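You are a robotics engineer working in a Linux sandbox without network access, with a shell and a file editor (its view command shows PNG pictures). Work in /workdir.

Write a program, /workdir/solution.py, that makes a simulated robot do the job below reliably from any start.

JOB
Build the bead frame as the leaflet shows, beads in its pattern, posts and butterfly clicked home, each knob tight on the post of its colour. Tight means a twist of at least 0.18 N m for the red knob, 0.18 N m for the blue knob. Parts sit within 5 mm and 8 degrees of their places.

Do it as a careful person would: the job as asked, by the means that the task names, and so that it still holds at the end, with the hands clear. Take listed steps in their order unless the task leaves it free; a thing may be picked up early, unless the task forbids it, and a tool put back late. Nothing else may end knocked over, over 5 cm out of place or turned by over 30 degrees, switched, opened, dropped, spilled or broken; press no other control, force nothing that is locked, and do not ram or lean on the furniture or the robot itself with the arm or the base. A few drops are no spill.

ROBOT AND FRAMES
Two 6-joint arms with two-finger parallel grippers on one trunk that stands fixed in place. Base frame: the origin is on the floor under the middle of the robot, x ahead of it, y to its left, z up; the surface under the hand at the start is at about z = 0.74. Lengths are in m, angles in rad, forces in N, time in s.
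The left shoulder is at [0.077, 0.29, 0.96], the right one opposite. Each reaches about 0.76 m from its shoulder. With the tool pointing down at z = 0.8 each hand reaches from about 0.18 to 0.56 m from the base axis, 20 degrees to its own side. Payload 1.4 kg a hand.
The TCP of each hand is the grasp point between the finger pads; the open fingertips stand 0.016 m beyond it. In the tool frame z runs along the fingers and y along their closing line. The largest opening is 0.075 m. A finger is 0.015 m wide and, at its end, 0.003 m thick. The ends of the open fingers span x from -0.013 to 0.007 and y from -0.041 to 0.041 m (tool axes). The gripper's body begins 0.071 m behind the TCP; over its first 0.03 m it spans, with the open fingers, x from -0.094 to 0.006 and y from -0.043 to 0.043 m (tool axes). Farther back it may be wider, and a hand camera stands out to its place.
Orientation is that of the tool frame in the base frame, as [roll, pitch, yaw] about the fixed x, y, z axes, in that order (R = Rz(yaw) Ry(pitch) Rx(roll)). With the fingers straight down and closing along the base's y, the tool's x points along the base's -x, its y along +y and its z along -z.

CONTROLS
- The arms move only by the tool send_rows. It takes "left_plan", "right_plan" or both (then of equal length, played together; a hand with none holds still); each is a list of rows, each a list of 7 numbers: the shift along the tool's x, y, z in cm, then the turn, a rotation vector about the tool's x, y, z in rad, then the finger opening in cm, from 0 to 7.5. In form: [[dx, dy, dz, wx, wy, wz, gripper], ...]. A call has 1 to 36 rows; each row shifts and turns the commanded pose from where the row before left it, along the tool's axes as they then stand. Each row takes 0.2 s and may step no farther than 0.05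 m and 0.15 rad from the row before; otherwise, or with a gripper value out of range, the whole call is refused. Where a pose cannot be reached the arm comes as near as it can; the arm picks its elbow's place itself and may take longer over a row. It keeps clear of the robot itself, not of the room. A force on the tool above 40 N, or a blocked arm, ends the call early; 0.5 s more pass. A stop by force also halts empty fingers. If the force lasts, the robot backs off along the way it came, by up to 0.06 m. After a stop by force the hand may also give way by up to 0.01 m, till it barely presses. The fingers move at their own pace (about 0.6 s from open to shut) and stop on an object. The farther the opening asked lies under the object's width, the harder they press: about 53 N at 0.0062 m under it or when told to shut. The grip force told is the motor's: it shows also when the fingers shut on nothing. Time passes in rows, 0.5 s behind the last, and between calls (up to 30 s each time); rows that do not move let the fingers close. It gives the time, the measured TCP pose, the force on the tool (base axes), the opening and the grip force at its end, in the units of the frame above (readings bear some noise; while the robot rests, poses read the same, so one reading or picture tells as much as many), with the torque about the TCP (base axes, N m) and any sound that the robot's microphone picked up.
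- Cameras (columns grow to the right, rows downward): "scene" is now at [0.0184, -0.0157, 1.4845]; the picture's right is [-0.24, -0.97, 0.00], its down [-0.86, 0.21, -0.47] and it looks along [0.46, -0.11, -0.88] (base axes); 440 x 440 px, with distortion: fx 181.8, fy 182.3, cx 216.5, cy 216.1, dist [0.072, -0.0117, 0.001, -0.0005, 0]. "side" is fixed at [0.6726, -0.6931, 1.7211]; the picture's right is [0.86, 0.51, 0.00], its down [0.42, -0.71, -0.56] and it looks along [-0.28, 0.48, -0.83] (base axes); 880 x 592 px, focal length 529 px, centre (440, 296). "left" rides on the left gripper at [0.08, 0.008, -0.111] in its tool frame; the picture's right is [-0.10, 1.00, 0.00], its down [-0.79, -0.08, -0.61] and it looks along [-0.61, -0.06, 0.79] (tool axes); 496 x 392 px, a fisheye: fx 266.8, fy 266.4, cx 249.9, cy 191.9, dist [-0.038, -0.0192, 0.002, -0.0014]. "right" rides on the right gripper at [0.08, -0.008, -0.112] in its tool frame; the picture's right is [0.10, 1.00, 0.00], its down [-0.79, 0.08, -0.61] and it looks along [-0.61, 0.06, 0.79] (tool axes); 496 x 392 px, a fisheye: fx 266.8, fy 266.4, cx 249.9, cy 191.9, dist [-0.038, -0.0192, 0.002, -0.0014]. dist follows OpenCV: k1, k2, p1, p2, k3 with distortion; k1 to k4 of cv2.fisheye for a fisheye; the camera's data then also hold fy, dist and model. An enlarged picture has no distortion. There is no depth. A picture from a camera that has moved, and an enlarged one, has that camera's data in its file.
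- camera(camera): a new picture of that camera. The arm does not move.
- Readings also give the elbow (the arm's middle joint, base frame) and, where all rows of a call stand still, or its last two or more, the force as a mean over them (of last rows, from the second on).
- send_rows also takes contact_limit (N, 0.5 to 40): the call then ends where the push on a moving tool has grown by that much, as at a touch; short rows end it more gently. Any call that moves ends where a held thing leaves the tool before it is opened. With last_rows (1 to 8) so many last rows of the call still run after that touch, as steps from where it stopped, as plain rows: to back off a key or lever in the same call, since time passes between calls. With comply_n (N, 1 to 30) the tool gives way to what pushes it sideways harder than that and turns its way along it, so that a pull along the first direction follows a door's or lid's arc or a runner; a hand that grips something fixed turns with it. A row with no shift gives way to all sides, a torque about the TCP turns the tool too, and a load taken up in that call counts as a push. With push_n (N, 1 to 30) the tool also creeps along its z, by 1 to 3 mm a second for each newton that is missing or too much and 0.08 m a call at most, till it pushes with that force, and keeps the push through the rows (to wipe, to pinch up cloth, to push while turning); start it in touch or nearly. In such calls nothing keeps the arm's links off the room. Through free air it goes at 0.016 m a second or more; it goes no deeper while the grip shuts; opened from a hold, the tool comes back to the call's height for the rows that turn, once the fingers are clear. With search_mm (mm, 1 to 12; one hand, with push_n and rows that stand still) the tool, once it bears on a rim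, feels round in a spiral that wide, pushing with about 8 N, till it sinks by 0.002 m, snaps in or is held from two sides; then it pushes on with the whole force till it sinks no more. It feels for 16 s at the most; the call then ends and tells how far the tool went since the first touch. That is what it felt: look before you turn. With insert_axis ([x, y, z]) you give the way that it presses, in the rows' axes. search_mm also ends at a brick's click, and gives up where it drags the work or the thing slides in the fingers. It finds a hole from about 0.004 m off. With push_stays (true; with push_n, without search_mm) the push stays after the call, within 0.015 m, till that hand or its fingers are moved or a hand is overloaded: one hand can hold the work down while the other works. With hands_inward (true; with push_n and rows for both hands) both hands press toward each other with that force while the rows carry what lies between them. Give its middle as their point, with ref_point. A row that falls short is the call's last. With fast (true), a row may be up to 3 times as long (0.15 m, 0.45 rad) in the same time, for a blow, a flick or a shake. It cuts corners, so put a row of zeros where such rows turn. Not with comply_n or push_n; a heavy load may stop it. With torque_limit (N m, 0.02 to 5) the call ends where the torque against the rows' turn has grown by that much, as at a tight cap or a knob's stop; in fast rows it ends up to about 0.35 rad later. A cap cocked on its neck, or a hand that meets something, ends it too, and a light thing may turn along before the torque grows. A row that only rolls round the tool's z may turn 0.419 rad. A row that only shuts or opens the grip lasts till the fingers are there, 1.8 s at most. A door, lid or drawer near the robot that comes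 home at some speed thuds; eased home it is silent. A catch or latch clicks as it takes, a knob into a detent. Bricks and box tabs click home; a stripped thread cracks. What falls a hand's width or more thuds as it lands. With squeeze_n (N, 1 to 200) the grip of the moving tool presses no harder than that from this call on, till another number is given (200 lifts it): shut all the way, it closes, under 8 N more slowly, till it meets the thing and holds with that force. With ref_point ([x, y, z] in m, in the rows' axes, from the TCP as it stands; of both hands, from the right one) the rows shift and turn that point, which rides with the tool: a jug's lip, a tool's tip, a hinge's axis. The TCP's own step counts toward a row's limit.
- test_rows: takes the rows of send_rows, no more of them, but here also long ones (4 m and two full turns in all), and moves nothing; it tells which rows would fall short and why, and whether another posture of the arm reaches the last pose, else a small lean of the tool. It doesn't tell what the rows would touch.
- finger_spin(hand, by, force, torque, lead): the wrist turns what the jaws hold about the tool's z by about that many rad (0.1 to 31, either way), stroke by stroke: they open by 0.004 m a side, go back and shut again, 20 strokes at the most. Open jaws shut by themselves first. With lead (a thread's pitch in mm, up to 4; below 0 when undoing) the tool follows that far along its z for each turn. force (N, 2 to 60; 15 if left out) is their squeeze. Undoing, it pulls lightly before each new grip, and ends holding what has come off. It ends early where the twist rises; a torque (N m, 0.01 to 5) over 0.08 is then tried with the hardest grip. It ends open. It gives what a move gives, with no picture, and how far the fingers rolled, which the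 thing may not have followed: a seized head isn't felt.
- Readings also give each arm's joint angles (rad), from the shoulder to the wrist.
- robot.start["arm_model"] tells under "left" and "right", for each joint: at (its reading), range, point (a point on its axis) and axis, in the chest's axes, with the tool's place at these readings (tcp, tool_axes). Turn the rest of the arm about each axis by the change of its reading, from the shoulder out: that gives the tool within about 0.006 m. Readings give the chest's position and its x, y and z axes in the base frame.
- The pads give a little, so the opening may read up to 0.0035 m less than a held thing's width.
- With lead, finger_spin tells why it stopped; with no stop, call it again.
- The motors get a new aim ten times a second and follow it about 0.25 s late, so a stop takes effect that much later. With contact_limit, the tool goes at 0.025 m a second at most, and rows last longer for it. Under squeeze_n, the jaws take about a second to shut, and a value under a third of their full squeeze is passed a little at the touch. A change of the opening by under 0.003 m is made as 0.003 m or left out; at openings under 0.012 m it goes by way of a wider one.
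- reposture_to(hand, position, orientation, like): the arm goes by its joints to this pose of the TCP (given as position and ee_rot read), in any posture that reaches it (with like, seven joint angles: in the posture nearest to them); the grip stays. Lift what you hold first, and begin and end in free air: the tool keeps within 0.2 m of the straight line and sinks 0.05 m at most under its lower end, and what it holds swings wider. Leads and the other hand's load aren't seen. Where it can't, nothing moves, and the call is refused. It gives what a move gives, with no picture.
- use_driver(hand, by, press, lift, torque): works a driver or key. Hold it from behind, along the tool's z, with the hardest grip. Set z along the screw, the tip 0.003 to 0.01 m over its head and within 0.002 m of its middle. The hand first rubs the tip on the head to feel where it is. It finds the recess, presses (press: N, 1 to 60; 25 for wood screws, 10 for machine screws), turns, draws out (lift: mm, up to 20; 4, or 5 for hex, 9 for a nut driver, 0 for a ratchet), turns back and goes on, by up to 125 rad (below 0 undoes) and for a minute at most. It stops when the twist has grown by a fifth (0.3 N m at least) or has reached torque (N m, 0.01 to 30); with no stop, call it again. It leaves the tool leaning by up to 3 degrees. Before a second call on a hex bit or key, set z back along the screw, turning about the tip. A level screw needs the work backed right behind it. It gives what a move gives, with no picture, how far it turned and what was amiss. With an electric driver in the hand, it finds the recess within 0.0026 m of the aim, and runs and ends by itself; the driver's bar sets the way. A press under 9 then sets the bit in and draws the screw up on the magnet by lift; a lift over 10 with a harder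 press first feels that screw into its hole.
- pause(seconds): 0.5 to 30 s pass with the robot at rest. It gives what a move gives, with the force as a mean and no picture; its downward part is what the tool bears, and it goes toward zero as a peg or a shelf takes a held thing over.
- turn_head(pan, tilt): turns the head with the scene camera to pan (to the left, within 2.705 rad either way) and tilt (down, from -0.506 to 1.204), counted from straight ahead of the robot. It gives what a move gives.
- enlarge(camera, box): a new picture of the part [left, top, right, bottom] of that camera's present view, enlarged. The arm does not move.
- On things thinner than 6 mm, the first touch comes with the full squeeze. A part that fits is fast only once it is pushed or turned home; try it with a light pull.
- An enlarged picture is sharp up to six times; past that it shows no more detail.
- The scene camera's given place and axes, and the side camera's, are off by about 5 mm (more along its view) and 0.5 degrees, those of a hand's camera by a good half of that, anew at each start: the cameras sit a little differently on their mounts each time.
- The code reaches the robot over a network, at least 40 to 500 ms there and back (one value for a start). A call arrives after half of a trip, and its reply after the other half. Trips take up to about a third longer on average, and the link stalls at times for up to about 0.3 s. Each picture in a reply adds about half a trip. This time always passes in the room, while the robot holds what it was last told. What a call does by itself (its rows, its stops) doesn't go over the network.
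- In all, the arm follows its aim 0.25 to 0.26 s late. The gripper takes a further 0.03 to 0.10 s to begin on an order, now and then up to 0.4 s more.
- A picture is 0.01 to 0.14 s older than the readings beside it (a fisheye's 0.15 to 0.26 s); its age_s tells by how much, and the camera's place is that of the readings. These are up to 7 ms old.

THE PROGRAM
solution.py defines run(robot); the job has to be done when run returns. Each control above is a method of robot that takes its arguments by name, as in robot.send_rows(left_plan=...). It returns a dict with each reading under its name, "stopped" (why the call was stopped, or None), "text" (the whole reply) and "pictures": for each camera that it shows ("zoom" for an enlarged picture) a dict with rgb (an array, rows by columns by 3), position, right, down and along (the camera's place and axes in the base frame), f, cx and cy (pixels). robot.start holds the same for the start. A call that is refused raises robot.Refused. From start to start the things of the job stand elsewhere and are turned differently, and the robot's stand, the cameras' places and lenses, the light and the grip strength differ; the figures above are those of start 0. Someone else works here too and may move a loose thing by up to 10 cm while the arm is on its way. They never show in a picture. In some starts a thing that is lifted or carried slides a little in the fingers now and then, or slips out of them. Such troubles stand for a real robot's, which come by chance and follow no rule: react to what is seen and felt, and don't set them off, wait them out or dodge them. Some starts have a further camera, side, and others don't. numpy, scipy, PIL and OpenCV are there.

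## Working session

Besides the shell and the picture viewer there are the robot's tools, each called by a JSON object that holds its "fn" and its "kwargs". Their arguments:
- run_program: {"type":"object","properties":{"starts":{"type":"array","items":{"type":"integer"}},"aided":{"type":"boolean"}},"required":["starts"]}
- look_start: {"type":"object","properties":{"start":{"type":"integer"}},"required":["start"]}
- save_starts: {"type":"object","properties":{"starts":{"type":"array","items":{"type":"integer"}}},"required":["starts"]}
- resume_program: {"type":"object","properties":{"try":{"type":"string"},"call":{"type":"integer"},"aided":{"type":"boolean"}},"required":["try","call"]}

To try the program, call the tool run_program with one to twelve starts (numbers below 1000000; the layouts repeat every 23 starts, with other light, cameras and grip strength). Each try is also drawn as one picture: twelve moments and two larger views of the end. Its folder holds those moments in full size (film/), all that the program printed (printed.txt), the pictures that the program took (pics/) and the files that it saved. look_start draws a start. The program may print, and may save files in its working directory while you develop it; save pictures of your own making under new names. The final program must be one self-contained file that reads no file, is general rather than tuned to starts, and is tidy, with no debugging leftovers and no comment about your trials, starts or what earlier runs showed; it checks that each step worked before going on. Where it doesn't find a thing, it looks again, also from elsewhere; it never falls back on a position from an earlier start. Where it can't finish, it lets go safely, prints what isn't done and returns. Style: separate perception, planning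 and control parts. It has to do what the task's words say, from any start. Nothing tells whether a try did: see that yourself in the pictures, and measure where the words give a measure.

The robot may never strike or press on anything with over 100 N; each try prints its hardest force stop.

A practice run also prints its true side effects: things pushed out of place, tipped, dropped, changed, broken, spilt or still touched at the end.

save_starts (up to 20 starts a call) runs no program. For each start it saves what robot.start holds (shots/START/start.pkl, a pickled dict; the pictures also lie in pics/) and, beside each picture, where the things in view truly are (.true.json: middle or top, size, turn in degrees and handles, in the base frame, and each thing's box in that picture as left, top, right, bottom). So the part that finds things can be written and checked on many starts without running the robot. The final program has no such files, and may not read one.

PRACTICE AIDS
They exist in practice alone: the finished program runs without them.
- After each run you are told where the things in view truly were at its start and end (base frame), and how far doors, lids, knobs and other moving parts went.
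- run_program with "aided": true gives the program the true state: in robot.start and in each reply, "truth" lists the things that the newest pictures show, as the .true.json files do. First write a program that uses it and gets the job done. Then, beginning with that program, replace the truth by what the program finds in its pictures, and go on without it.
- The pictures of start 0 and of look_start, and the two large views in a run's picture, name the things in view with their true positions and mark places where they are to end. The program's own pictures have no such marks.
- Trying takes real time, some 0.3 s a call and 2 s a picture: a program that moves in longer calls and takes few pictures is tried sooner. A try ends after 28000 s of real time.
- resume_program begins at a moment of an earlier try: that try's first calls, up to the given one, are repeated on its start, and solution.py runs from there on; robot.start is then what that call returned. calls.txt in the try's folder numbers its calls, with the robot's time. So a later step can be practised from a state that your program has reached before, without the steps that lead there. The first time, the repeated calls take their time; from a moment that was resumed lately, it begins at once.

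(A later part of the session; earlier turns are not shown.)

```bash
cd /workdir && cat src/f_planning.py
```

```text
# ======================================================================================
# Planning: clearances, paths, grasps, and where to put things.
# ======================================================================================

ROOMY, TIGHT = 0.013, 0.0015             # clearance in free moves, and the least next to a part
SPARE = 0.009                            # between an open finger and the part it is about to take
ALOFT = np.array([[0.0, 1.3, 1.3, 1.57], [0.3, 1.0, 0.9, 1.57]])         # middle joints that carry the hand over the frame
JOINT_LEVERS = np.array([0.45, 0.45, 0.35, 0.22, 0.16, 0.12])
FINGER_SKIN = np.vstack([skin(gripper_solids(0)[2:3], 0.006), skin(gripper_solids(0)[3:4], 0.010)])
HAND_SKIN = {hand: np.vstack([skin(PALM, 0.013), skin(camera_solids(hand), 0.008)]) for hand in SIDES}
TRUNK = {hand: trunk_bodies(hand) for hand in SIDES}


def strain(model, tools):
    """A cost for tool poses that bring joints near the ends of their ranges; infinite beyond them."""
    margin = model.slack(model.solve(tools))
    return np.where(margin > 0.05, 3 * np.clip(1 - margin / 0.3, 0, 1) ** 2, np.inf)


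def raised(poses, height):
    return shift(z=height) @ poses


class Room:
    """What one arm has to keep clear of, with its fingers so far open and perhaps a load (thing, pose in the tool)."""

    def __init__(self, model, things, opening, load=None, margin=ROOMY):
        self.model, self.margin, self.far = model, margin, margin + 0.012
        finger = FINGER_SKIN + Y * opening / 2
        self.points = np.vstack([finger, finger * (1, -1, 1), HAND_SKIN[model.hand]]
                                + ([apply(load[1], load[0].shape.skin)] if load else []))
        self.bodies = bodies_of(things) + TRUNK[model.hand]
        boxes = np.array([apply(pose, solid.bounds) for pose, solid in self.bodies])
        self.low, self.high = boxes.min(1) - self.far, boxes.max(1) + self.far

    def clearance(self, joints):
        """The distance to the nearest obstacle for each posture."""
        tools, (_, elbow, end, wrist, motor) = forward(self.model.hand, joints)
        links = [elbow + (end - elbow) * t for t in (0.3, 0.5, 0.7, 0.85, 1)] + [(end + wrist) / 2, wrist, motor]
        tools, links = self.model.root @ tools, apply(self.model.root, np.stack(links, 1))
        least = np.full(len(joints), self.far)
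        for points, radius in ((apply(tools, self.points), 0.0), (links, 0.053)):
            low, high = points.min(1) - radius, points.max(1) + radius
            least = np.minimum(least, low[:, 2] - TABLE)
            close = ((low[None] < self.high[:, None]) & (high[None] > self.low[:, None])).all(-1)
            for i in np.flatnonzero(close.any(1)):
                (pose, solid), rows = self.bodies[i], np.flatnonzero(close[i])
                some = points[rows]
                row, column = np.nonzero(((some > self.low[i] - radius) & (some < self.high[i] + radius)).all(-1))
                np.minimum.at(least, rows[row], solid.distance(apply(inverse(pose), some[row, column])) - radius)
        return least

    def clearance_at(self, tools, slack=0.03):
        """The same for tool poses; negative where one is out of reach."""
        joints = self.model.solve(np.reshape(tools, (-1, 4, 4)))
        return np.where(self.model.slack(joints) > slack, self.clearance(joints), -1)

    def way_out(self, tool, least=0.03, roomy=ROOMY):
        """The end of a straight move from a tight place into the open, or None."""
        back, inward = -tool[:3, 2], tool[:3, 0]
        steps = np.r_[0, 0.006, np.arange(0.012, 0.14 if roomy == ROOMY else 0.2, 0.012)]
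        slack = min(0.03, self.model.slack(self.model.solve(tool)) - 0.02)
        for way in (back, Z, unit(back + Z), unit(back + inward), inward):
            tools = np.array([frame(way * step) @ tool for step in steps])
            clear = self.clearance_at(tools[:7], slack)
            if not (clear[-1] > roomy and least <= steps[6]) and clear[1:].min() > min(0, clear[0] - 0.001):
                clear = np.r_[clear, self.clearance_at(tools[7:], slack)]
            passable = np.cumprod(clear >= min(clear[0] - 0.0005, 0.003)) > 0
            free = np.flatnonzero(passable & (clear > roomy) & (steps[:len(clear)] >= least))
            if len(free):
                return tools[free[0]]
        return None

    def path(self, start, goal):
        """Postures that lead from start to goal through the open, or None."""
        ends = self.clearance(np.array([start, goal])) - 0.001

        def free(joints):
            allowed = np.full(len(joints), self.margin)
            for end, clear in zip((start, goal), ends):
                away = np.linalg.norm((joints - end) * JOINT_LEVERS, axis=1)
                allowed = np.minimum(allowed, clear + 0.03 * away + 0.12 * np.maximum(away - 0.08, 0))
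            return self.clearance(joints) >= allowed

        def passable(a, b):
            joints = np.linspace(a, b, int(np.linalg.norm((a - b) * JOINT_LEVERS) / 0.010) + 2)
            return free(joints[2::5]).all() and free(joints).all() if len(joints) > 2 else True

        if passable(start, goal):
            return np.array([start, goal])
        random = np.random.default_rng(0)
        nodes, verdicts = np.array([start, goal]), {(0, 1): False}
        exits = self.model.solve(np.array([
            frame(way * step) @ tool for tool in self.model.tool(nodes) for step in (0.03, 0.06, 0.1, 0.17, 0.25)
            for aside in (tool[:3, 0], -tool[:3, 0], -tool[:3, 2]) for way in (aside, unit(Z + aside))
        ] + [raised(tool, step) for tool in self.model.tool(nodes) for step in (0.03, 0.06, 0.1, 0.17)]))
        aloft = [np.r_[joints[0], pitches, joints[5]] for joints in np.linspace(start, goal, 4) for pitches in ALOFT]
        exits = np.vstack([exits, aloft])
        nodes = np.vstack([nodes, exits[(self.model.slack(exits) > 0.05) & free(exits)]])
        for scatter in (0.15, 0.25, 0.35, 0.5, 0.7):
            more = start + (goal - start) * np.clip(random.uniform(-0.2, 1.2, (90, 1)), 0, 1)
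            more = more + random.normal(size=more.shape) * scatter * (0.7, 1, 1, 1, 0.5, 1)
            more = more[self.model.slack(more) > 0.1]
            nodes = np.vstack([nodes, more[self.clearance(more) > self.margin + 0.005]]) if len(more) else nodes
            lengths = np.linalg.norm((nodes[:, None] - nodes) * JOINT_LEVERS, axis=2) + 0.02
            for _ in range(70):
                for (i, j), good in verdicts.items():
                    lengths[i, j] = lengths[j, i] = lengths[i, j] * good
                before = dijkstra(lengths, indices=0, return_predecessors=True)[1]
                if before[1] < 0:
                    break
                route = [1]
                while route[0] != 0:
                    route.insert(0, before[route[0]])
                for edge in (tuple(sorted(pair)) for pair in zip(route, route[1:])):
                    if edge not in verdicts:
                        verdicts[edge] = passable(nodes[edge[0]], nodes[edge[1]])
                    if not verdicts[edge]:
                        break
                else:
                    return nodes[route]
        return None


@functools.lru_cache
def grasps_of(kind):
    """All ways to hold a part: the tool's poses in its frame, the widths between the pads, and costs."""
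    poses, widths, costs = [], [], []
    angles = np.arange(0, 360, 5) * DEG
    for (point, axis, width, cost), sign in itertools.product(SHAPES[kind].pinches, (1, -1)):
        down = -Z if abs(axis[2]) < 0.5 else X
        axes = np.c_[np.cross(sign * axis, down), sign * axis, down] @ spins(1, angles)
        for short, extra in ((0, 0), (0.005, 0.4), (0.009, 1.5), (0.0125, 3)):
            poses += [frame(point - short * a[:, 2], a) for a in axes]
            widths += [width] * len(axes)
            costs += [cost + extra] * len(axes)
    poses, costs = np.array(poses), np.array(costs)
    if SHAPES[kind].tall:                                       # the camera should see past a tall part to its foot
        eyes = unit(apply(poses, CAMERA_PLACE[None])[:, 0])
        costs += 4 * np.clip(1 - np.hypot(eyes[:, 0], eyes[:, 1]) / 0.3, 0, 1)
    return poses, np.array(widths), costs


def slant_cost(tools):
    slant = np.arccos(np.clip(-tools[..., 2, 2], -1, 1))
    return np.where(slant < 70 * DEG, slant ** 2, np.inf)


class Goal:
    """Where a part is to go: its equal end poses, how far above them it comes in, and how far it may slide down."""

    def __init__(self, poses, rise, slide=0.0, upright_tool=False, costs=None):
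        self.poses, self.rise, self.slide, self.upright_tool = np.array(poses), rise, slide, upright_tool
        self.costs = np.zeros(len(poses)) if costs is None else np.array(costs)


class Transfer:
    """A plan to take a thing with one hand and bring it to one of a goal's poses."""

    def __init__(self, cost, hand, thing, grasp, width, end):
        self.cost, self.hand, self.thing, self.grasp, self.width, self.end = cost, hand, thing, grasp, width, end


def opening_for(width, spare=SPARE):
    return min(WIDEST, width + 2 * spare)


def in_stand(thing):
    return thing.kind in STAND_DEPTH and lean(thing.pose) < 0.5


def lift_height(thing):
    """How far a thing must rise to come free of the table, or of the stand it is in."""
    return STAND_DEPTH[thing.kind] + 0.016 if in_stand(thing) else 0.024


def tightness(clearance):
    return 3 * max(0, 1 - clearance / 0.008) ** 2 if clearance > TIGHT else np.inf


class Planner:
    """Chooses hand and grasp for one thing among the others."""

    def __init__(self, models, thing, others):
        self.models, self.thing, self.others = models, thing, others
        self.grasps, self.widths, self.costs = grasps_of(thing.kind)
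        for failed in thing.failed_grasps:
            self.costs = self.costs + 2.0 * (np.einsum("nij,ij->n", self.grasps[:, :3, :3], failed[:3, :3]) > 2.85)
        self.taking, self.placing = {}, {}

    def taking_cost(self, hand, index):
        """The cost of the tightness around a grasp where the thing is now."""
        if (hand, index) not in self.taking:
            tool, width = self.thing.pose @ self.grasps[index], self.widths[index]
            room = Room(self.models[hand], self.others + [self.thing], opening_for(width))
            cost = tightness(room.clearance_at(tool)[0] + (0.002 if width > 0.058 else 0))
            if cost < np.inf:
                lifted = between(tool, raised(tool, lift_height(self.thing)), 2)
                if Room(self.models[hand], self.others, width).clearance_at(lifted).min() < TIGHT or room.way_out(tool) is None:
                    cost = np.inf
            self.taking[hand, index] = cost
        return self.taking[hand, index]

    def descent(self, hand, grasp, width, end, goal):
        """The cost of bringing the thing down to an end pose, and how far above it the hand has to let go."""
        tool = end @ grasp
        key = (hand, width, goal.rise) + tuple(np.round(tool[:3].ravel(), 4) + 0.0)
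        if key not in self.placing:
            heights = np.linspace(goal.rise + 0.008, 0, int(goal.rise / 0.008) + 2)
            room = Room(self.models[hand], self.others, opening_for(width, 0.005))
            clear = room.clearance_at(np.array([raised(tool, h) for h in heights]))
            limits = np.where(heights <= goal.slide, 0.005, TIGHT) if goal.slide else TIGHT
            count = int(np.cumprod(clear > limits).sum())
            cost, above = np.inf, heights[max(count - 1, 0)]
            if count and above <= goal.slide:
                placed = Thing(self.thing.kind, end)
                if Room(self.models[hand], self.others + [placed], opening_for(width, 0.005)).way_out(raised(tool, above), 0.01) is not None:
                    cost = tightness(clear[:count].min()) + 25 * above
            self.placing[key] = cost, above
        return self.placing[key]

    def end_costs(self, hand, grasps, goal):
        """The costs of posture for each grasp (rows) at each of the goal's poses (columns)."""
        tools = goal.poses[None] @ grasps[:, None]
        costs = slant_cost(tools) + goal.costs
        if goal.upright_tool:
            costs[-tools[..., 2, 2] < np.cos(3 * DEG)] = np.inf
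        some = np.isfinite(costs)
        costs[some] += np.maximum(*(strain(self.models[hand], raised(tools[some], h)) for h in (goal.slide, goal.rise + 0.012)))
        return costs

    def transfer(self, goal, hands=SIDES, effort=250):
        """The best direct way to bring the thing to the goal, or None."""
        options = []
        tools = self.thing.pose @ self.grasps
        for hand in hands:
            costs = self.costs + slant_cost(tools)
            usable = np.flatnonzero(np.isfinite(costs) & (tools[:, 2, 3] + FINGERTIP * tools[:, 2, 2] > TABLE + TIGHT))
            costs[usable] += np.maximum(*(strain(self.models[hand], raised(tools[usable], h)) for h in (0, lift_height(self.thing))))
            usable = usable[np.isfinite(costs[usable])]
            totals = costs[usable, None] + self.end_costs(hand, self.grasps[usable], goal)
            options += [(totals[i, j], hand, usable[i], j) for i, j in zip(*np.nonzero(np.isfinite(totals)))]
        best, spent = None, len(self.taking) + len(self.placing)
        for cost, hand, index, j in sorted(options):
            work = len(self.taking) + len(self.placing) - spent
            if best and (cost + 25 * max(0, goal.slide - 0.04) > best.cost - 0.1 or work > effort / 3) or work > effort:
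                break
            cost += self.taking_cost(hand, index)
            if cost < (best.cost if best else np.inf):
                cost += self.descent(hand, self.grasps[index], self.widths[index], goal.poses[j], goal)[0]
                if cost < (best.cost if best else np.inf):
                    best = Transfer(cost, hand, self.thing, self.grasps[index], self.widths[index], goal.poses[j])
        return best

    def best_end(self, hand, grasp, width, goal):
        """The goal's pose that suits a thing already held by this grasp, or None."""
        costs = self.end_costs(hand, grasp[None], goal)[0]
        totals = [(costs[j] + self.descent(hand, grasp, width, goal.poses[j], goal)[0], j)
                  for j in np.argsort(costs)[:16] if costs[j] < np.inf]
        return goal.poses[min(totals)[1]] if totals and min(totals)[0] < np.inf else None


HOVER = 0.008                            # a part waits this far above the place where it first touches
RAIL_SEAT = BASE_TOP - TENON + POST_TOP
ROD_TOP = BASE_TOP - ROD_DEPTH + ROD_LENGTH
KNOB_REACH = 0.355                       # from the shoulder, for a hand that points straight down on a knob


class Step:
    """One part to build in, with its seat on the base.

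    depth: how far it goes down from its first touch. short: how far above its seat a light push leaves it.
    slide: how far it may slide down by itself.
    """

    def __init__(self, kind, x, z, depth, short=0.0, slide=0.0):
        self.kind, self.seat, self.depth, self.short, self.slide = kind, shift(x, 0, z), depth, short, slide
        self.part = None

    def goal(self, base):
        return Goal(base @ self.seat @ SHAPES[self.kind].twins, self.depth + HOVER, self.slide, "knob" in self.kind)


def building_steps(pattern):
    """The leaflet's steps in their order."""
    steps = [Step("rod", x, BASE_TOP - ROD_DEPTH, ROD_DEPTH) for x in ROD_PLACES]
    for layer, kinds in enumerate(pattern):
        z = BASE_TOP + layer * BEAD_HEIGHT
        steps += [Step(kind, x, z, ROD_TOP - z, slide=ROD_TOP - z - 0.025) for kind, x in zip(kinds, ROD_PLACES)]
    steps += [Step(colour + " post", x, BASE_TOP - TENON, TENON, 0.001) for colour, x in POST_PLACES.items()]
    steps += [Step("rail", 0, RAIL_SEAT, STUD_TOP - POST_TOP)]
    steps += [Step(colour + " knob", x, RAIL_SEAT + RAIL_HEIGHT, STUD_TOP - POST_TOP - RAIL_HEIGHT, 0.0075)
              for colour, x in POST_PLACES.items()]
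    return steps + [Step("butterfly", 0, RAIL_SEAT + RAIL_HEIGHT - PEG, PEG, 0.001)]


KNOB_GRASP = frame(Z * 0.022, DOWN)


def about_knob(knob, yaws):
    """Tool poses that hold the knob from above at these yaws."""
    return np.array([flat(*knob.pose[:2, 3], yaw, knob.pose[2, 3]) @ KNOB_GRASP for yaw in yaws])


def stroke(model, knob, tool, way):
    """Tool poses about the knob, from the tool's yaw to the end of the wrist's range; way is -1 for clockwise."""
    poses = about_knob(knob, heading(tool @ inverse(KNOB_GRASP)) + way * np.arange(0, 4.6, 0.06))
    joints = model.solve(poses)
    roll = joints[:, 5] * np.sign(np.median(np.diff(joints[:, 5])))
    others = model.slack(np.c_[joints[:, :5], np.zeros(len(joints))])
    return poses[:max(1, int(np.cumprod((roll < JOINT_RANGE[5, 1] - 0.2) & (others > 0.03)).sum()))]


def reaches(models, points):
    """The level distances of points from the left and the right shoulder."""
    return np.stack([model.reach(points) for model in models.values()], -1)


class Floor:
    """A map of how far each cell of the table is from each thing, and from the table's edge."""

    def __init__(self, things, table):
        self.things, self.table = things, table
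        self.distances = [self.distance_map(thing) for thing in things]

    @staticmethod
    def cells(points):
        return (points[..., :2] - MAP_CORNER) / CELL

    def distance_map(self, thing):
        free = np.ones(MAP_SIZE[::-1], np.float32)
        for pose, solid in thing.bodies():
            hull = cv2.convexHull(self.cells(apply(pose, solid.corners)).astype(np.float32))
            paint(MAP_SIZE, hull[:, 0], 0, free)
        return cv2.distanceTransform(free.astype(np.uint8), cv2.DIST_L2, 5) * CELL

    @staticmethod
    def footprints(shape, poses):
        sparse = shape.skin[np.unique(np.round(apply(poses[0], shape.skin)[:, :2] / 0.012), axis=0, return_index=True)[1]]
        return apply(poses, sparse)[..., :2]

    def distances_to(self, shape, poses):
        """For each pose of the shape, its distance from each thing."""
        cells = np.round(self.cells(self.footprints(shape, poses))).astype(int)
        column, row = np.moveaxis(np.clip(cells, 0, np.array(MAP_SIZE) - 1), -1, 0)
        return np.array([distance[row, column].min(1) for distance in self.distances]).T

    def room(self, shape, poses):
        """For each pose of the shape: its distance from each thing, and from the table's edge."""
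        points = self.footprints(shape, poses)
        return self.distances_to(shape, poses), np.minimum(points - self.table[0], self.table[1] - points).min((1, 2))


def building_sites(models, base, things, table):
    """Poses for the base from which the arms can do every step, the best first, each with the things in its way."""
    others = [thing for thing in things if thing is not base]
    poses = np.array([flat(x, y, yaw * DEG) for yaw in (90, 75, 105, 60, 120) for x in np.arange(0.28, 0.401, 0.01)
                      for y in np.arange(-0.34, 0.341, 0.015)])
    poses = poses @ turn(Z * np.pi * (base.pose[1, 0] < 0))
    floor = Floor(others, table)
    room, edge = floor.room(base.shape, poses)
    fixed = np.array([thing.kind in ("stand", "leaflet") or thing.kind in STAND_DEPTH for thing in others])
    in_way = (room < np.where(fixed, 0.015, 0.020)) | (floor.room(SHAPES["rail"], poses)[0] < 0.06) & ~fixed
    posts = reaches(models, apply(poses, np.outer(list(POST_PLACES.values()), X)))
    rods = reaches(models, apply(poses, np.outer(ROD_PLACES, X))).max(1)
    costs = in_way.sum(1) + 2 * np.abs(poses[:, 0, 0]) + 30 * np.clip(posts.min(2).max(1) - 0.325, 0, 1)
    costs += 40 * np.clip(0.035 - edge, 0, 1) + 40 * np.clip(0.05 - room[:, fixed].min(1), 0, 1)
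    for thing in others:
        taking = reaches(models, thing.centre)
        placing = posts.max(1) if "post" in thing.kind else rods
        if thing.kind not in ("stand", "leaflet") and "knob" not in thing.kind:
            effort = 5 * np.clip(taking - 0.55, 0, 1) + 5 * np.clip(placing - 0.42, 0, 1)
            costs += np.minimum(np.where((taking < 0.68) & (placing < 0.60), effort, np.inf).min(1), 1.5 + 3 * (thing.kind in STAND_DEPTH))
    costs[(edge < 0.012) | (in_way & fixed).any(1) | (posts.min(2).max(1) > KNOB_REACH) | (posts.min((1, 2)) < 0.22)] = np.inf
    return [(poses[i], [thing for thing, hit in zip(others, in_way[i]) if hit]) for i in np.argsort(costs) if costs[i] < np.inf]


def stopover(models, thing, others, table, goal, keep_clear=()):
    """A transfer to a free place on the table from which the thing can go on to the goal, or at least nearer to that."""
    shape, planner = thing.shape, Planner(models, thing, others)
    floor = Floor(others + list(keep_clear), table)
    places = np.array([(x, y) for x in np.arange(0.22, 0.62, 0.02) for y in np.arange(-0.8, 0.6, 0.02)])
    tall = np.array([apply(other.pose, other.shape.corners)[:, 2].max() > TABLE + 0.06 or other in keep_clear
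                     for other in floor.things])
    target = reaches(models, goal.poses[0, :3, 3])
    onward = (np.abs(reaches(models, places) - 0.34) * 8 + 10 * np.clip(target - (KNOB_REACH if goal.upright_tool else 0.47), 0, 1) * (
        10 if goal.upright_tool else 1)).min(1)
    giving = (8 * np.clip(reaches(models, places) - 0.42, 0, 1) + 100 * (reaches(models, places) > 0.66) + 20 * np.clip(
        reaches(models, thing.centre) - max(0.6, reaches(models, thing.centre).min()), 0, 1)).min(1)
    fallback = None
    for rest in sorted((rest for rest in shape.rests if lean(rest) < lean(thing.pose) + 0.5 or len(shape.rests) == 1), key=lean):
        round_ = lean(rest) < 0.1 and shape.order > 4
        yaws = np.arange(0, 360 / shape.order if lean(rest) < 0.1 else 360, 30) * DEG
        options = []
        for yaw in yaws[:1] if round_ else yaws:
            poses = np.array([shift(*place) for place in places]) @ flat(0, 0, yaw) @ rest
            room, edge = floor.room(shape, poses)
            costs = onward + giving + np.linalg.norm(places - thing.centre[:2], axis=1)
            costs += 60 * np.clip(np.where(tall, 0.075, 0.04) - room, 0, 1).max(1) + 50 * np.clip(0.06 - edge, 0, 1)
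            costs[(room < np.where(tall, 0.03, 0.02)).any(1) | (edge < 0.015)] = np.inf
            for _ in range(8):
                options.append((costs.min(), poses[np.argmin(costs)]))
                costs[np.linalg.norm(places - places[np.argmin(costs)], axis=1) < 0.05] = np.inf
        for cost, pose in sorted(options, key=lambda option: option[0])[:16]:
            plan = cost < 50 and planner.transfer(Goal(pose @ shape.twins, 0.02), effort=80)
            if plan and Planner(models, Thing(thing.kind, pose), others + list(keep_clear)).transfer(goal, effort=80):
                return plan
            fallback = fallback or plan
    return fallback or None


def resting_place(models, hand, load, others, table):
    """A free place on the table where the hand can put what it holds, or None."""
    shape, floor, options = load.thing.shape, Floor(others, table), []
    places = np.array([(x, y) for x in np.arange(0.22, 0.62, 0.02) for y in np.arange(-0.8, 0.6, 0.02)])
    places = places[np.abs(models[hand].reach(places) - 0.38) < 0.15]
    for rest, yaw in itertools.product(shape.rests, np.arange(0, 360, 30) * DEG):
        poses = np.array([shift(*place) for place in places]) @ flat(0, 0, yaw) @ rest
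        room, edge = floor.room(shape, poses)
        costs = 5 * np.abs(models[hand].reach(places) - 0.36) + 60 * np.clip(0.07 - np.minimum(room.min(1), edge), 0, 1) + 3 * lean(rest)
        options += [(costs[i], poses[i]) for i in np.argsort(costs)[:12:4] if min(room[i].min(), edge[i]) > 0.015]
    planner = Planner(models, load.thing, others)
    for _, pose in sorted(options, key=lambda option: option[0]):
        end = planner.best_end(hand, inverse(load.pose), load.width, Goal(pose @ shape.twins, 0.03, 0.022))
        if end is not None:
            return end
    return None


def drag(models, thing, others):
    """For a thing out of reach: a hand, and the poses in which its shut fingertips draw the thing nearer by its top.

    Rolled on its side, the hand can lie flatter and so reach farther than it can for a grasp.
    """
    hand = min(models, key=lambda hand: models[hand].reach(thing.centre))
    model, floor, room = models[hand], Floor(others, None), Room(models[hand], others, 0.0)
    height, options = apply(thing.pose, thing.shape.corners)[:, 2].max() - TABLE, []
    azimuth = np.arctan2(*(thing.centre - shoulder(hand))[1::-1])
    for length, swerve in itertools.product((0.08, 0.06, 0.04), np.array([0, 25, -25]) * DEG):
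        way = -flat(0, 0, azimuth + swerve)[:3, 0]
        moves = np.array([frame(way * step) for step in np.linspace(0, length, 9)])
        if floor.distances_to(thing.shape, moves[1:] @ thing.pose).min() < 0.012:
            continue
        touch = frame(np.r_[thing.centre[:2], TABLE + height + 0.002] - 0.25 * height * way)
        for slant, roll, yaw in itertools.product(np.arange(30, 75, 4) * DEG, (0, 1.57, -1.57), (0, 0.17, -0.17)):
            tips = [turn(Z * (azimuth + yaw)) @ turn(Y * (easing - slant)) @ frame(axes=DOWN) @ turn(Z * roll)
                    for easing in np.linspace(0, 1.5 * length, 9)]
            tools = moves @ touch @ tips @ shift(z=-FINGERTIP)
            cost = strain(model, tools).max() + slant ** 2 - 30 * length + abs(swerve)
            options += [(cost, tools)] * int(cost < np.inf)
        for _, tools in sorted(options, key=lambda option: option[0]):
            if room.clearance_at(np.r_[tools, raised(tools[[0, -1]], 0.03)]).min() > 0.005:
                return hand, tools
        options = []
    return None


def lookouts(room, points, things, count, farthest=0.45):
    """Varied postures in the open from which the hand's camera sees most of the points."""
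    random, target = np.random.default_rng(0), points.mean(0)
    joints = random.uniform((-1.2, -0.2, 0.8, 0.2, 1.2, -1.5), (1.2, 1.3, 2.2, 1.4, 1.95, 1.5), (6000, 6))
    tools = room.model.tool(joints)
    cameras = tools @ room.model.mount
    rays = target - cameras[:, :3, 3]
    distances = np.linalg.norm(rays, axis=1)
    good = ((unit(rays) * cameras[:, :3, 2]).sum(1) > np.cos(32 * DEG)) & (unit(rays)[:, 2] < -0.5) & (distances > 0.16)
    good &= (tools[:, 2, 2] < -0.6) & (tools[:, 0, 3] > 0.2)
    good = np.flatnonzero(good & (distances < max(farthest, np.min(distances[good], initial=9) + 0.1)))[:250]
    good = good[room.clearance(joints[good]) > room.margin + 0.005] if len(good) else good
    hand, shares = gripper_solids(WIDEST), []
    for i in good:
        seen = unit(apply(inverse(cameras[i]), points))[:, 2] > np.cos(42 * DEG)
        shares.append((seen & ~hidden(cameras[i, :3, 3], points, [(tools[i], s) for s in hand] + bodies_of(things))).mean())
    chosen, shares = [], np.array(shares)
    while len(chosen) < count and shares.max(initial=0) > 0.3:
        apart = np.min([np.linalg.norm((joints[good] - other) * (1, 1, 1, 1, 1, 0.5), axis=1) for other in chosen], 0) if chosen else 0
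        best = np.argmax((2 * np.minimum(shares, 0.8) - 2 * distances[good] + np.minimum(apart, 1.0)) - 9 * (shares <= 0.3))
        chosen.append(joints[good[best]])
        shares[best] = 0
    return chosen


def showing_pose(room, tool, load, things, across_base, head):
    """A pose near the tool's in which the cameras see the load against a background of another colour."""
    options, model = [], room.model
    for offset in (0, 0.04, -0.04, 0.065, -0.065):
        pose = frame(offset * across_base) @ tool
        if room.clearance_at(between(tool, pose, 6)).min() > 0.008:
            views = [blank_view(pose @ model.mount, [(pose, solid) for solid in gripper_solids(load.width)])]
            views += [blank_view(head, arm_bodies(model, model.solve(pose), load.width))] * int(load.thing.shape.tall)
            bodies, merit = Thing(load.thing.kind, pose @ load.pose).bodies(), 0
            foot = min(apply(place, solid.corners)[:, 2].min() for place, solid in bodies) + TENON * ("post" in load.thing.kind)
            for view in views:
                heights = outline(view, bodies, bodies_of(things) + view.blinds)[0][:, 2]
                merit += np.sqrt(len(heights) + 5 * (heights < foot + 0.02).sum())
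            options.append((merit * (1 - abs(offset)), offset))
    return frame(max(options, default=(0, 0))[1] * across_base) @ tool
```

```bash
cd /workdir && cat src/g_control.py src/e_survey.py
```

```text
# ======================================================================================
# Control: the arms and the cameras.
# ======================================================================================

class Trouble(Exception):
    """A step went wrong in a way that a new look may mend."""


def read_pose(reply, hand):
    return frame(reply[hand + "_position"], Rotation.from_euler("xyz", reply[hand + "_ee_rot"]).as_matrix())


class Arm:
    """One arm. Its methods take true poses; the commands are given in terms of the readings."""

    def __init__(self, robot, hand):
        self.robot, self.hand, self.load = robot, hand, None
        self.note(robot.start)
        self.model = ArmModel(hand, inverse(self.reading) @ given_pose(robot.start["pictures"][hand]))
        self.opening, self.snaps = WIDEST, 0
        self.start_afresh()

    def start_afresh(self):
        """Takes the command to be where the arm is, without trim for friction or bracing for a push."""
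        self.command, self.trim, self.bracing = self.reading, np.zeros(6), np.eye(4)

    def note(self, reply):
        self.reading, self.width = read_pose(reply, self.hand), reply[self.hand + "_width"]
        if self.load:
            self.load.thing.pose = self.pose @ self.load.pose

    @property
    def joints(self):
        return self.model.true_joints(solve_joints(self.hand, self.reading))

    @property
    def pose(self):
        return self.model.tool(self.joints)

    @property
    def parked(self):
        return np.abs(self.joints - PARKED).max() < 0.15

    @property
    def downward(self):
        """The direction in the readings that truly leads straight down."""
        high, low = self.model.reading(self.model.solve(np.array([self.pose, raised(self.pose, -0.005)])))
        return unit(low[:3, 3] - high[:3, 3])

    def rows_through(self, commands):
        steps = [inverse(a) @ b for a, b in zip(commands, commands[1:])]
        return {self.hand + "_plan": [[float(v) for v in (*step[:3, 3] * 100, *rotation_vector(step[:3, :3]), self.opening * 100)]
                                      for step in steps]}

    def finish(self, reply, options):
        """Takes in a reply; where the robot went its own way, later rows start from where it is."""
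        self.note(reply)
        self.snaps += "snap" in reply["text"]
        if "push_n" in options:
            self.command = frame(self.downward * (self.command[2, 3] - self.reading[2, 3])) @ self.command
            self.trim[2] = 0
        if reply["stopped"] or "search_mm" in options or gap(self.reading, self.command)[0] > 0.04:
            self.start_afresh()
        if self.load and self.opening == 0 and self.width < self.load.width - 0.008:
            raise Trouble(f"the {self.load.thing.kind} has slipped out of the {self.hand} hand")

    def send(self, commands, **options):
        for first in range(0, len(commands), 36):
            part = [self.command, *commands[first:first + 36]]
            reply = self.robot.send_rows(**self.rows_through(part), **options)
            self.command = part[-1]
            self.finish(reply, options)
            if reply["stopped"]:
                break
        return reply

    def commands_along(self, route):
        """A command for each row of a move through postures, slowing down at each of them."""
        commands = []
        for a, b in zip(route, route[1:]):
            fine = np.linspace(0, 1, 40)
            tools = forward(self.hand, a + (b - a) * fine[:, None])[0]
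            turns = np.linalg.norm(rotation_vector(np.swapaxes(tools[:-1, :3, :3], 1, 2) @ tools[1:, :3, :3]), axis=1)
            rows = np.maximum(np.linalg.norm(np.diff(tools[:, :3, 3], axis=0), axis=1) / 0.04, turns / 0.125)
            rows = np.r_[0, np.cumsum(np.maximum(rows, np.abs(b - a).max() / 39 / 0.2))] + 1e-9 * fine
            count = int(rows[-1] + 2.2)
            speeds = np.minimum(1, np.minimum(np.arange(count), np.arange(count)[::-1]) * 0.5 + 0.4)
            shares = np.interp(np.cumsum(speeds) / speeds.sum() * rows[-1], rows, fine)
            commands += list(self.model.reading(a + (b - a) * shares[:, None]))
        return commands

    def follow(self, route):
        self.start_afresh()
        reply = self.send(self.commands_along(route))
        if reply["stopped"] or gap(self.pose, self.model.tool(route[-1]))[0] > 0.04:
            raise Trouble(f"the {self.hand} arm was held up on its way")

    def glide(self, *poses, step=0.014, swing=0.08, **options):
        """Moves in straight lines through the poses."""
        commands, last = [], self.command
        for pose in poses:
            joints = self.model.solve(pose)
            if self.model.slack(joints) < -0.12:
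                raise Trouble(f"a pose is out of the {self.hand} arm's reach")
            command = nudged(self.model.reading(joints), self.trim)
            distance, angle = gap(command, last)
            commands += list(between(last, command, int(max(distance / step, angle / swing)) + 1))
            last = command
        return self.send(commands, **options)

    def creep(self, *poses):
        """Moves through poses one call at a time, making up for friction and load from what the readings show."""
        for pose in poses:
            self.glide(pose)
            limit = np.repeat((0.03, 0.08), 3)
            miss = difference(pose, self.pose)
            self.trim = np.clip(self.trim + miss * np.where(np.abs(miss) > 0.1 * limit, 0.9, 0.6), -limit, limit)

    def fingers(self, opening):
        self.opening = opening
        return self.send([self.command])

    def pushing(self, force):
        """The options for a push straight down with this force."""
        return {"push_n": force, "insert_axis": [float(v) for v in self.downward @ (self.command @ self.bracing)[:3, :3]]}

    def press(self, force, search=None, rows=5):
        """Pushes straight down, feeling round for a hole if search (mm) is given."""
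        return self.send([self.command] * rows, **self.pushing(force), **({"search_mm": search} if search else {}))

    def brace(self, force):
        """Winds each soft joint up by as much as it gives under this downward push, so that the push stays straight."""
        joints = solve_joints(self.hand, self.reading)
        wound = forward(self.hand, joints - force * joint_effects(self.hand, joints)[:, 2] / STIFFNESS)[0]
        before, self.bracing = self.bracing, inverse(self.reading) @ wound
        rows = self.rows_through([before, *between(before, self.bracing, 3 + int(gap(before, self.bracing)[0] / 0.015))])
        self.finish(self.robot.send_rows(**rows), {})


class Load:
    """A thing in a hand: its pose in the tool frame, and its width between the pads."""

    def __init__(self, thing, pose, width):
        self.thing, self.pose, self.width = thing, pose, width


class Cameras:
    def __init__(self, robot, arms):
        self.robot, self.arms = robot, arms
        self.lenses = {name: robot.start["pictures"][name] for name in GREY_PATCH}
        self.gains = {name: white_balance(name, picture) for name, picture in self.lenses.items()}
        self.calibration = Calibration({hand: arm.model for hand, arm in arms.items()})
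        self.head = given_pose(self.lenses["scene"])

    def turn_head(self, pan, tilt):
        self.robot.turn_head(pan=pan, tilt=tilt)
        self.head = given_pose(self.robot.camera(camera="scene")["pictures"]["scene"])

    def pose(self, name):
        reading = self.head if name == "scene" else solve_joints(name, self.arms[name].reading)
        return self.calibration.camera_pose(name, reading)

    def blinds(self, name):
        """The robot's own bodies that may hide things from this camera."""
        if name in self.arms:
            return [(self.arms[name].pose, solid) for solid in gripper_solids(self.arms[name].width)]
        return [body for arm in self.arms.values() if not arm.parked for body in arm_bodies(arm.model, arm.joints, arm.width)]

    def close_ups(self, name, bodies, others, most=4):
        """Sharp views that together show most of the visible outline of the bodies."""
        lens, arm, blinds = self.lenses[name], self.arms.get(name), self.blinds(name)
        points = outline(blank_view(self.pose(name), blinds), bodies, others + blinds)[0]
        pixels = lens_pixels(lens, apply(inverse(self.pose(name)), points))
        left = ((pixels > 5) & (pixels < np.array(lens["rgb"].shape[1::-1]) - 5)).all(1)
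        tiles, views = np.abs(pixels[:, None] - pixels).max(2) < (75 if arm else 40), []
        while len(views) < most and left.sum() > 8 and (tiles & left).sum(1).max() > 8:
            tile = tiles[np.argmax((tiles & left).sum(1))] & left
            views.append(self.look(name, points[tile], 0.006))
            left &= ~tile
        return views

    def look(self, name, points, pad=0.0):
        """An enlarged view of the points, with pad metres to spare around them."""
        lens, local = self.lenses[name], apply(inverse(self.pose(name)), points)
        size = np.array(lens["rgb"].shape[1::-1])
        pixels = np.clip(lens_pixels(lens, local), 0, size)
        half = np.ptp(pixels, axis=0).max() / 2 + pad * lens["f"] / np.linalg.norm(local, axis=1).mean()
        half = int(np.clip(half, size.max() / 12 + 1, size.min() / 2))
        middle = np.clip((pixels.min(0) + pixels.max(0)) / 2, half, size - half).astype(int)
        for _ in range(3):
            picture = self.robot.enlarge(camera=name, box=[int(v) for v in (*middle - half, *middle + half)])["pictures"]["zoom"]
            reading = given_pose(picture)
            if name == "scene":
                break
            arm = self.arms[name]
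            before, arm.reading = arm.reading, reading @ inverse(arm.model.given_mount)
            reading = solve_joints(name, arm.reading)
            if gap(before, arm.reading)[0] < 0.0005:
                break
        view = View(picture["rgb"] * self.gains[name], picture["f"], (picture["cx"] - 0.5, picture["cy"] - 0.5),
                    self.calibration.camera_pose(name, reading), self.blinds(name))
        view.reading = reading
        return view
# ======================================================================================
# Perception: finding the table, the leaflet and the parts in a view from above.
# ======================================================================================

CELL = 0.003
MAP_CORNER, MAP_SIZE = np.array([0.09, -1.02]), (280, 560)        # columns run along x, rows along y
LOOKING_DOWN = np.c_[-Y, -X, -Z]


def top_view(views, pixel=0.0012):
    """Joins views into one that looks straight down on the table."""
    eye = views[0].eye
    far = MAP_CORNER + np.array(MAP_SIZE) * CELL + (0.15, 0.1)
    size = tuple(int(n) for n in ((far - MAP_CORNER + (0, 0.1)) / pixel)[::-1])
    return stitch(views, LOOKING_DOWN, (eye[2] - TABLE) / pixel, ((far - eye[:2]) / pixel)[::-1], size)


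def map_points(height):
    x, y = np.meshgrid(*(corner + CELL * np.arange(n) for corner, n in zip(MAP_CORNER, MAP_SIZE)))
    return np.stack([x, y, np.full(x.shape, height)], -1)


def level_map(view, image, height):
    """The image, laid out on the level plane at this height."""
    return sample(image, view.pixels(map_points(height)))


def find_table(view):
    """The lowest and highest x and y of the table top: the stretch of even colour before the robot."""
    x, y = chroma(cv2.blur(level_map(view, view.rgb, TABLE), (3, 3)))
    points = map_points(TABLE)
    middle = (np.abs(points[..., 0] - 0.42) < 0.12) & (np.abs(points[..., 1] + 0.1) < 0.35)
    alike = np.hypot(x - np.median(x[middle]), y - np.median(y[middle])) < 0.022

    def longest(shares, corner):
        gain = np.r_[0, np.cumsum(shares - 0.35)]
        end = np.argmax(gain - np.minimum.accumulate(gain))
        return corner + CELL * np.argmin(gain[:end + 1]), corner + CELL * end

    across_table = longest(alike[:, middle.any(0)].mean(1), MAP_CORNER[1])
    rows = (points[:, 0, 1] > across_table[0]) & (points[:, 0, 1] < across_table[1])
    return np.array([longest(alike[rows].mean(0), MAP_CORNER[0]), across_table]).T


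def rating(view, thing, others, fit):
    """From about 0 to 1: how well the thing at its pose explains the view."""
    colour, visible = colour_match(view, thing, others)
    return fit.support * min(1.0, colour / 0.8) * min(1.0, 0.5 + 1.5 * visible, fit.seen / 12) + 0.15 * (
        hole_match(view, thing, others) - bool(thing.shape.holes)) / 2


def lying_doubt(pose, shape, place, yaw):
    return spread(pose, (place, place, 0.002), (0.01, 0.01, yaw), pivot=apply(pose, shape.centre))


def grounded(pose, guess, shape, eye):
    """A fitted pose, slid along the line of sight to the height of the guess, and with the guess's tilt."""
    centre, height = apply(pose, shape.centre), apply(guess, shape.centre)[2]
    axes = turn(Z * difference(pose, guess)[5])[:3, :3] @ guess[:3, :3]
    return frame(eye + (centre - eye) * (height - eye[2]) / (centre[2] - eye[2]), axes) @ frame(-shape.centre)


def guesses_on_table(view, kind, rests, known, table):
    """Poses on the table at which the kind's colour fills its footprint and ends around it."""
    shape, guesses = SHAPES[kind], []
    colour = shape.solids[0].colour
    covered = np.max([view.tint(other) for other in TINTS if other != colour], axis=0)
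    evidence = np.maximum(view.tint(colour), 0.3 * covered)
    for body in bodies_of(known) + view.blinds:
        paint(view.size, view.silhouette(*body), 0.0 if body[1].colour in (colour, None) else 0.3, evidence)
    places = map_points(TABLE)[..., :2]
    on_table = ((places > table[0] - 0.01) & (places < table[1] + 0.01)).all(-1)
    for rest in rests:
        corners = apply(rest, np.vstack([solid.corners for solid in shape.solids if solid.colour == colour]))
        low, high = corners[:, 2].min(), corners[:, 2].max()
        filled = np.min([level_map(view, evidence, TABLE + low + (high - low) * t) for t in (0.2, 0.5, 0.8)], axis=0)
        half = int(np.linalg.norm(corners[:, :2], axis=1).max() / CELL) + 5
        oblong = np.ptp(corners[:, 0]) > 1.5 * np.ptp(corners[:, 1])
        yaws = np.linspace(0, np.pi, min(2 * half, 60), endpoint=False) if oblong else np.zeros(1)
        merits = []
        for yaw in yaws:
            footprint = cv2.convexHull((apply(turn(Z * yaw), corners)[:, :2] / CELL + half).astype(np.float32))
            inside = paint(np.full(2, 2 * half + 1), footprint[:, 0], 1)
            rim = cv2.dilate(inside, np.ones((7, 7))) - cv2.dilate(inside, np.ones((3, 3)))
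            merits.append(cv2.filter2D(filled, -1, inside / inside.sum() - rim / rim.sum(), borderType=cv2.BORDER_CONSTANT))
        merit = np.max(merits, axis=0) * on_table
        for _ in range(KIT[kind] + 2):
            row, column = np.unravel_index(np.argmax(merit), merit.shape)
            if merit[row, column] < 0.25:
                break
            yaw = yaws[np.argmax([layer[row, column] for layer in merits])]
            if oblong:
                turns = (0, np.pi) if len(shape.twins) < 48 else (0,)
            elif rest[2, 2] ** 2 > 0.5:
                turns = np.arange(3 if shape.order < 24 else 1) * 120 * DEG / shape.order
            else:
                turns = np.arange(0, 180 if len(shape.twins) > shape.order else 360, 30) * DEG
            guesses += [flat(*places[row, column], yaw + extra) @ rest for extra in turns]
            cv2.circle(merit, (int(column), int(row)), max(8, half // 3), 0, -1)
    return guesses


def guesses_in_stands(view, kind, known):
    """Upright poses along the middle of the stands at which the kind's colour shows."""
    guesses = []
    for stand in (thing for thing in known if thing.kind == "stand"):
        poses = [stand.pose @ shift(x, 0, STAND_TOP - STAND_DEPTH[kind]) for x in np.arange(-0.09, 0.091, 0.005)]
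        merits = np.array([colour_match(view, Thing(kind, pose))[0] for pose in poses])
        for _ in range(KIT[kind]):
            best = np.argmax(np.convolve(merits, (0.3, 1, 0.3), "same"))
            if merits[best] > 0.4:
                guesses.append(poses[best])
            merits[max(0, best - 6):best + 7] = 0
    return guesses


def overlaps(thing, others):
    points = apply(thing.pose, thing.shape.skin)
    return any(solid.distance(apply(inverse(pose), points)).min() < -0.007 for pose, solid in bodies_of(others))


def find_kind(view, kind, count, known, table, fallen=False, least=0.5):
    """Up to count things of this kind in the view, other than the known ones; with fallen, in any rest."""
    shape, others, rated = SHAPES[kind], bodies_of(known), []
    rests = [rest for rest in shape.rests if fallen or lean(rest) == 0]
    guesses = [(pose, known) for pose in guesses_on_table(view, kind, rests, known, table)]
    if kind in STAND_DEPTH:
        guesses += [(pose, [thing for thing in known if thing.kind != "stand"]) for pose in guesses_in_stands(view, kind, known)]
    for pose, apart in guesses:
        fit = fit_outline([view], shape.solids, pose, lying_doubt(pose, shape, 0.005, 0.3), others, 4.0)
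        thing = Thing(kind, fit.pose)
        if fit.support > 0.3 and not overlaps(thing, apart):
            thing.merit = rating(view, thing, others, fit) + 0.05 * (lean(pose) == 0)
            thing.pose = grounded(fit.pose, pose, shape, view.eye)
            rated.append(thing)
    found = []
    for thing in sorted(rated, key=lambda thing: -thing.merit):
        if thing.merit > least and len(found) < count and not overlaps(thing, found) and all(
                np.linalg.norm(thing.centre - other.centre) > 0.012 for other in found):
            found.append(thing)
    return found


def still_there(view, thing, others):
    """Whether the view does not speak against a known thing; it is measured anew if it shows well."""
    shape, others = thing.shape, bodies_of(others)
    fit = fit_outline([view], shape.solids, thing.pose, lying_doubt(thing.pose, shape, 0.004, 0.1), others, 5.0)
    colour, visible = colour_match(view, thing, others)
    if rating(view, Thing(thing.kind, fit.pose), others, fit) > 0.55 and visible > 0.5:
        thing.pose = grounded(fit.pose, thing.pose, shape, view.eye)
        return True
    return visible < 0.15 or colour > 0.6 and (fit.support > 0.45 or fit.seen < 12)


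def find_frame(view, solids, pose, others):
    """The pose of the base, with the solids built on it, where it may have been pushed some way; or None."""
    best = None
    for angle, place in [(0, 0.004)] + [(angle, 0.04) for angle in (0, 12, -12, 24, -24, 36, -36)]:
        start = level(pose) @ turn(Z * angle * DEG)
        fit = locate([view], solids, start, spread(start, (place, place, 0.001), (0.002, 0.002, 0.12)), others)
        best = fit if best is None or fit.merit > best.merit else best
        if best.merit > 0.75:
            break
    return level(best.pose) if best.merit > 0.5 else None


def find_kit(view, known, table, fallen=False):
    """The known things, and as many of the kit's other parts as the view shows."""
    things = list(known)
    for least in (0.35, 0.5):
        for kind, count in KIT.items():
            things = [thing for thing in things if thing in known or thing.kind != kind or thing.merit > 0.8]
            missing = count - sum(thing.kind == kind for thing in things)
            if missing:
                things += find_kind(view, kind, missing, things, table, fallen, least if kind == "stand" else 0.5)
    return things


# Marks that every leaflet has, in millimetres from its upper left corner: (left, top, right, bottom, darkness).
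LEAFLET_MARKS = (
    [(13, 6, 90, 24, 0.55), (100, 6, 196, 24, 0.55), (263, 205, 344, 214, 0.35), (268, 243, 405, 263, 0.55),
     (272, 223, 291, 283, 0.75), (381, 223, 401, 283, 0.75), (146, 214, 155, 259, 0.8), (214, 224, 223, 269, 0.8),
     (163, 231, 206, 262, 0.55), (176, 212, 193, 224, 0.6), (47, 236, 69, 253, 0.6)]
    + [(x, y, x + 7, y + 14, 0.6) for x in (10, 111, 212, 313) for y in (31, 118)] + [(10, 205, 17, 219, 0.6)]
    + [(8, y - 1, 412, y + 1, 0.2) for y in (30, 116, 203, 290)]
    + [(x - 1, 30, x + 1, y, 0.2) for x, y in ((8.5, 290), (109, 290), (210, 203), (311, 203), (411.5, 290))]
    + [(259.5, 203, 261.5, 290, 0.2)])
LEAFLET_BARS = [((15, 71), (102, 86), 11), ((143, 222), (225, 233), 9), ((140, 261), (228, 273), 11),
                ((230, 143), (290, 152), 7)]
# Where the beads are drawn, by layer and rod: in the finished frame, and in the step that adds them.
LEAFLET_BEADS = np.array([[[(168.5, 256.5), (184.5, 259.5), (200.5, 262.0)],
                           [(168.5, 248.0), (184.5, 250.5), (200.5, 253.0)],
                           [(168.5, 239.0), (184.5, 241.0), (200.5, 243.5)]],
                          [[(244.5, 69.0), (260.0, 72.0), (276.0, 74.0)],
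                           [(346.0, 61.0), (361.5, 63.0), (377.0, 66.0)],
                           [(43.5, 146.0), (58.0, 147.0), (72.5, 149.0)]]])


def leaflet_template():
    ink = np.zeros((297, 420), np.float32)
    for left, top, right, bottom, darkness in LEAFLET_MARKS:
        ink[int(top):int(bottom), int(left):int(right)] = darkness
    for start, end, thickness in LEAFLET_BARS:
        cv2.line(ink, start, end, 0.7, thickness)
    return ink


def sheet_picture(view, image, pose, step, margin=0.0):
    """The image on the leaflet's plane, step metres to the pixel, with a margin at either side."""
    corner = (0, SHEET[0] / 2 + margin - step / 2, SHEET[1] - step / 2, 1)
    plane = (inverse(view.pose) @ pose @ SHEET_POSE)[:3] @ np.c_[(0, -step, 0, 0), (0, 0, -step, 0), corner]
    size = round((SHEET[0] + 2 * margin) / step), round(SHEET[1] / step)
    return cv2.warpPerspective(image, view.lens @ plane, size, flags=cv2.INTER_LINEAR | cv2.WARP_INVERSE_MAP)


def ink_of(view, width):
    """How much darker each pixel is than the paper around it."""
    grey = view.rgb.mean(2)
    paper = cv2.morphologyEx(grey, cv2.MORPH_CLOSE, np.ones((width, width)))
    return 1 - (grey + 1) / (paper + 1)


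def find_leaflet(view):
    """The leaflet's pose, and how well its print matches there."""
    ink = ink_of(view, int(0.04 * view.focal))
    blurred = cv2.GaussianBlur(ink, (0, 0), 0.002 * view.focal)
    template = cv2.resize(leaflet_template(), (70, 50), interpolation=cv2.INTER_AREA)
    best = (-1, None)
    for yaw, distance in itertools.product(np.arange(-32, 33, 4) * DEG, np.arange(0.45, 0.86, 0.008)):
        pose = turn(Z * yaw) @ flat(distance, 0, 0)
        strip = sheet_picture(view, blurred, pose, 0.006, 0.6)
        strip[:, ::2] += 0.03                                   # so that blank stretches match nothing
        match = cv2.matchTemplate(strip, template, cv2.TM_CCOEFF_NORMED)[0]
        if match.max() > best[0]:
            best = match.max(), pose @ shift(y=0.6 - 0.006 * np.argmax(match))
    return best[1], best[0]


def read_pattern(view, pose):
    """The kinds of the beads by layer and rod, or None if the print is unclear; also the refined pose."""
    template = cv2.GaussianBlur(leaflet_template(), (0, 0), 1.5)
    ink = cv2.GaussianBlur(ink_of(view, int(0.04 * view.focal)), (0, 0), 0.0012 * view.focal)

    def placed(step):
        return nudged(pose, np.r_[step[:3], 0, 0, step[3] * 4])

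    def mismatch(step):
        seen = sheet_picture(view, ink, placed(step), 0.001)
        return np.r_[(seen - template)[::2, ::2].ravel(), 100 * step[2]]

    pose = placed(least_squares(lambda x: mismatch(x - 1), np.ones(4), diff_step=5e-4, max_nfev=15, x_scale=0.01).x - 1)
    sheet = sheet_picture(view, view.rgb, pose, 0.001)
    votes = np.zeros(LEAFLET_BEADS.shape[:3] + (3,))
    for index in np.ndindex(*votes.shape[:3]):
        u, v = np.round(LEAFLET_BEADS[index]).astype(int)
        around = sheet[v - 25:v + 26, u - 25:u + 26].reshape(-1, 3)
        paper = around[around.sum(1) > np.percentile(around.sum(1), 80)].mean(0) + 1
        x, y = chroma(sheet[v - 2:v + 3, u - 3:u + 4] / paper * 150)
        for k, hue in enumerate(np.array([-3, 42, 135]) * DEG):
            votes[index][k] = np.mean((np.cos(np.arctan2(y, x) - hue) > np.cos((22, 22, 45)[k] * DEG)) * (np.hypot(x, y) > 0.06))
    votes = votes.sum(0)
    kinds = np.array(list(BEAD_COLOURS))[votes.argmax(-1)]
    ranked = np.sort(votes, -1)
    clear = (ranked[..., 2] - ranked[..., 1]).min() > 0.4 and all((kinds == kind).sum() == 3 for kind in BEAD_COLOURS)
    return (kinds.tolist() if clear else None), pose
```

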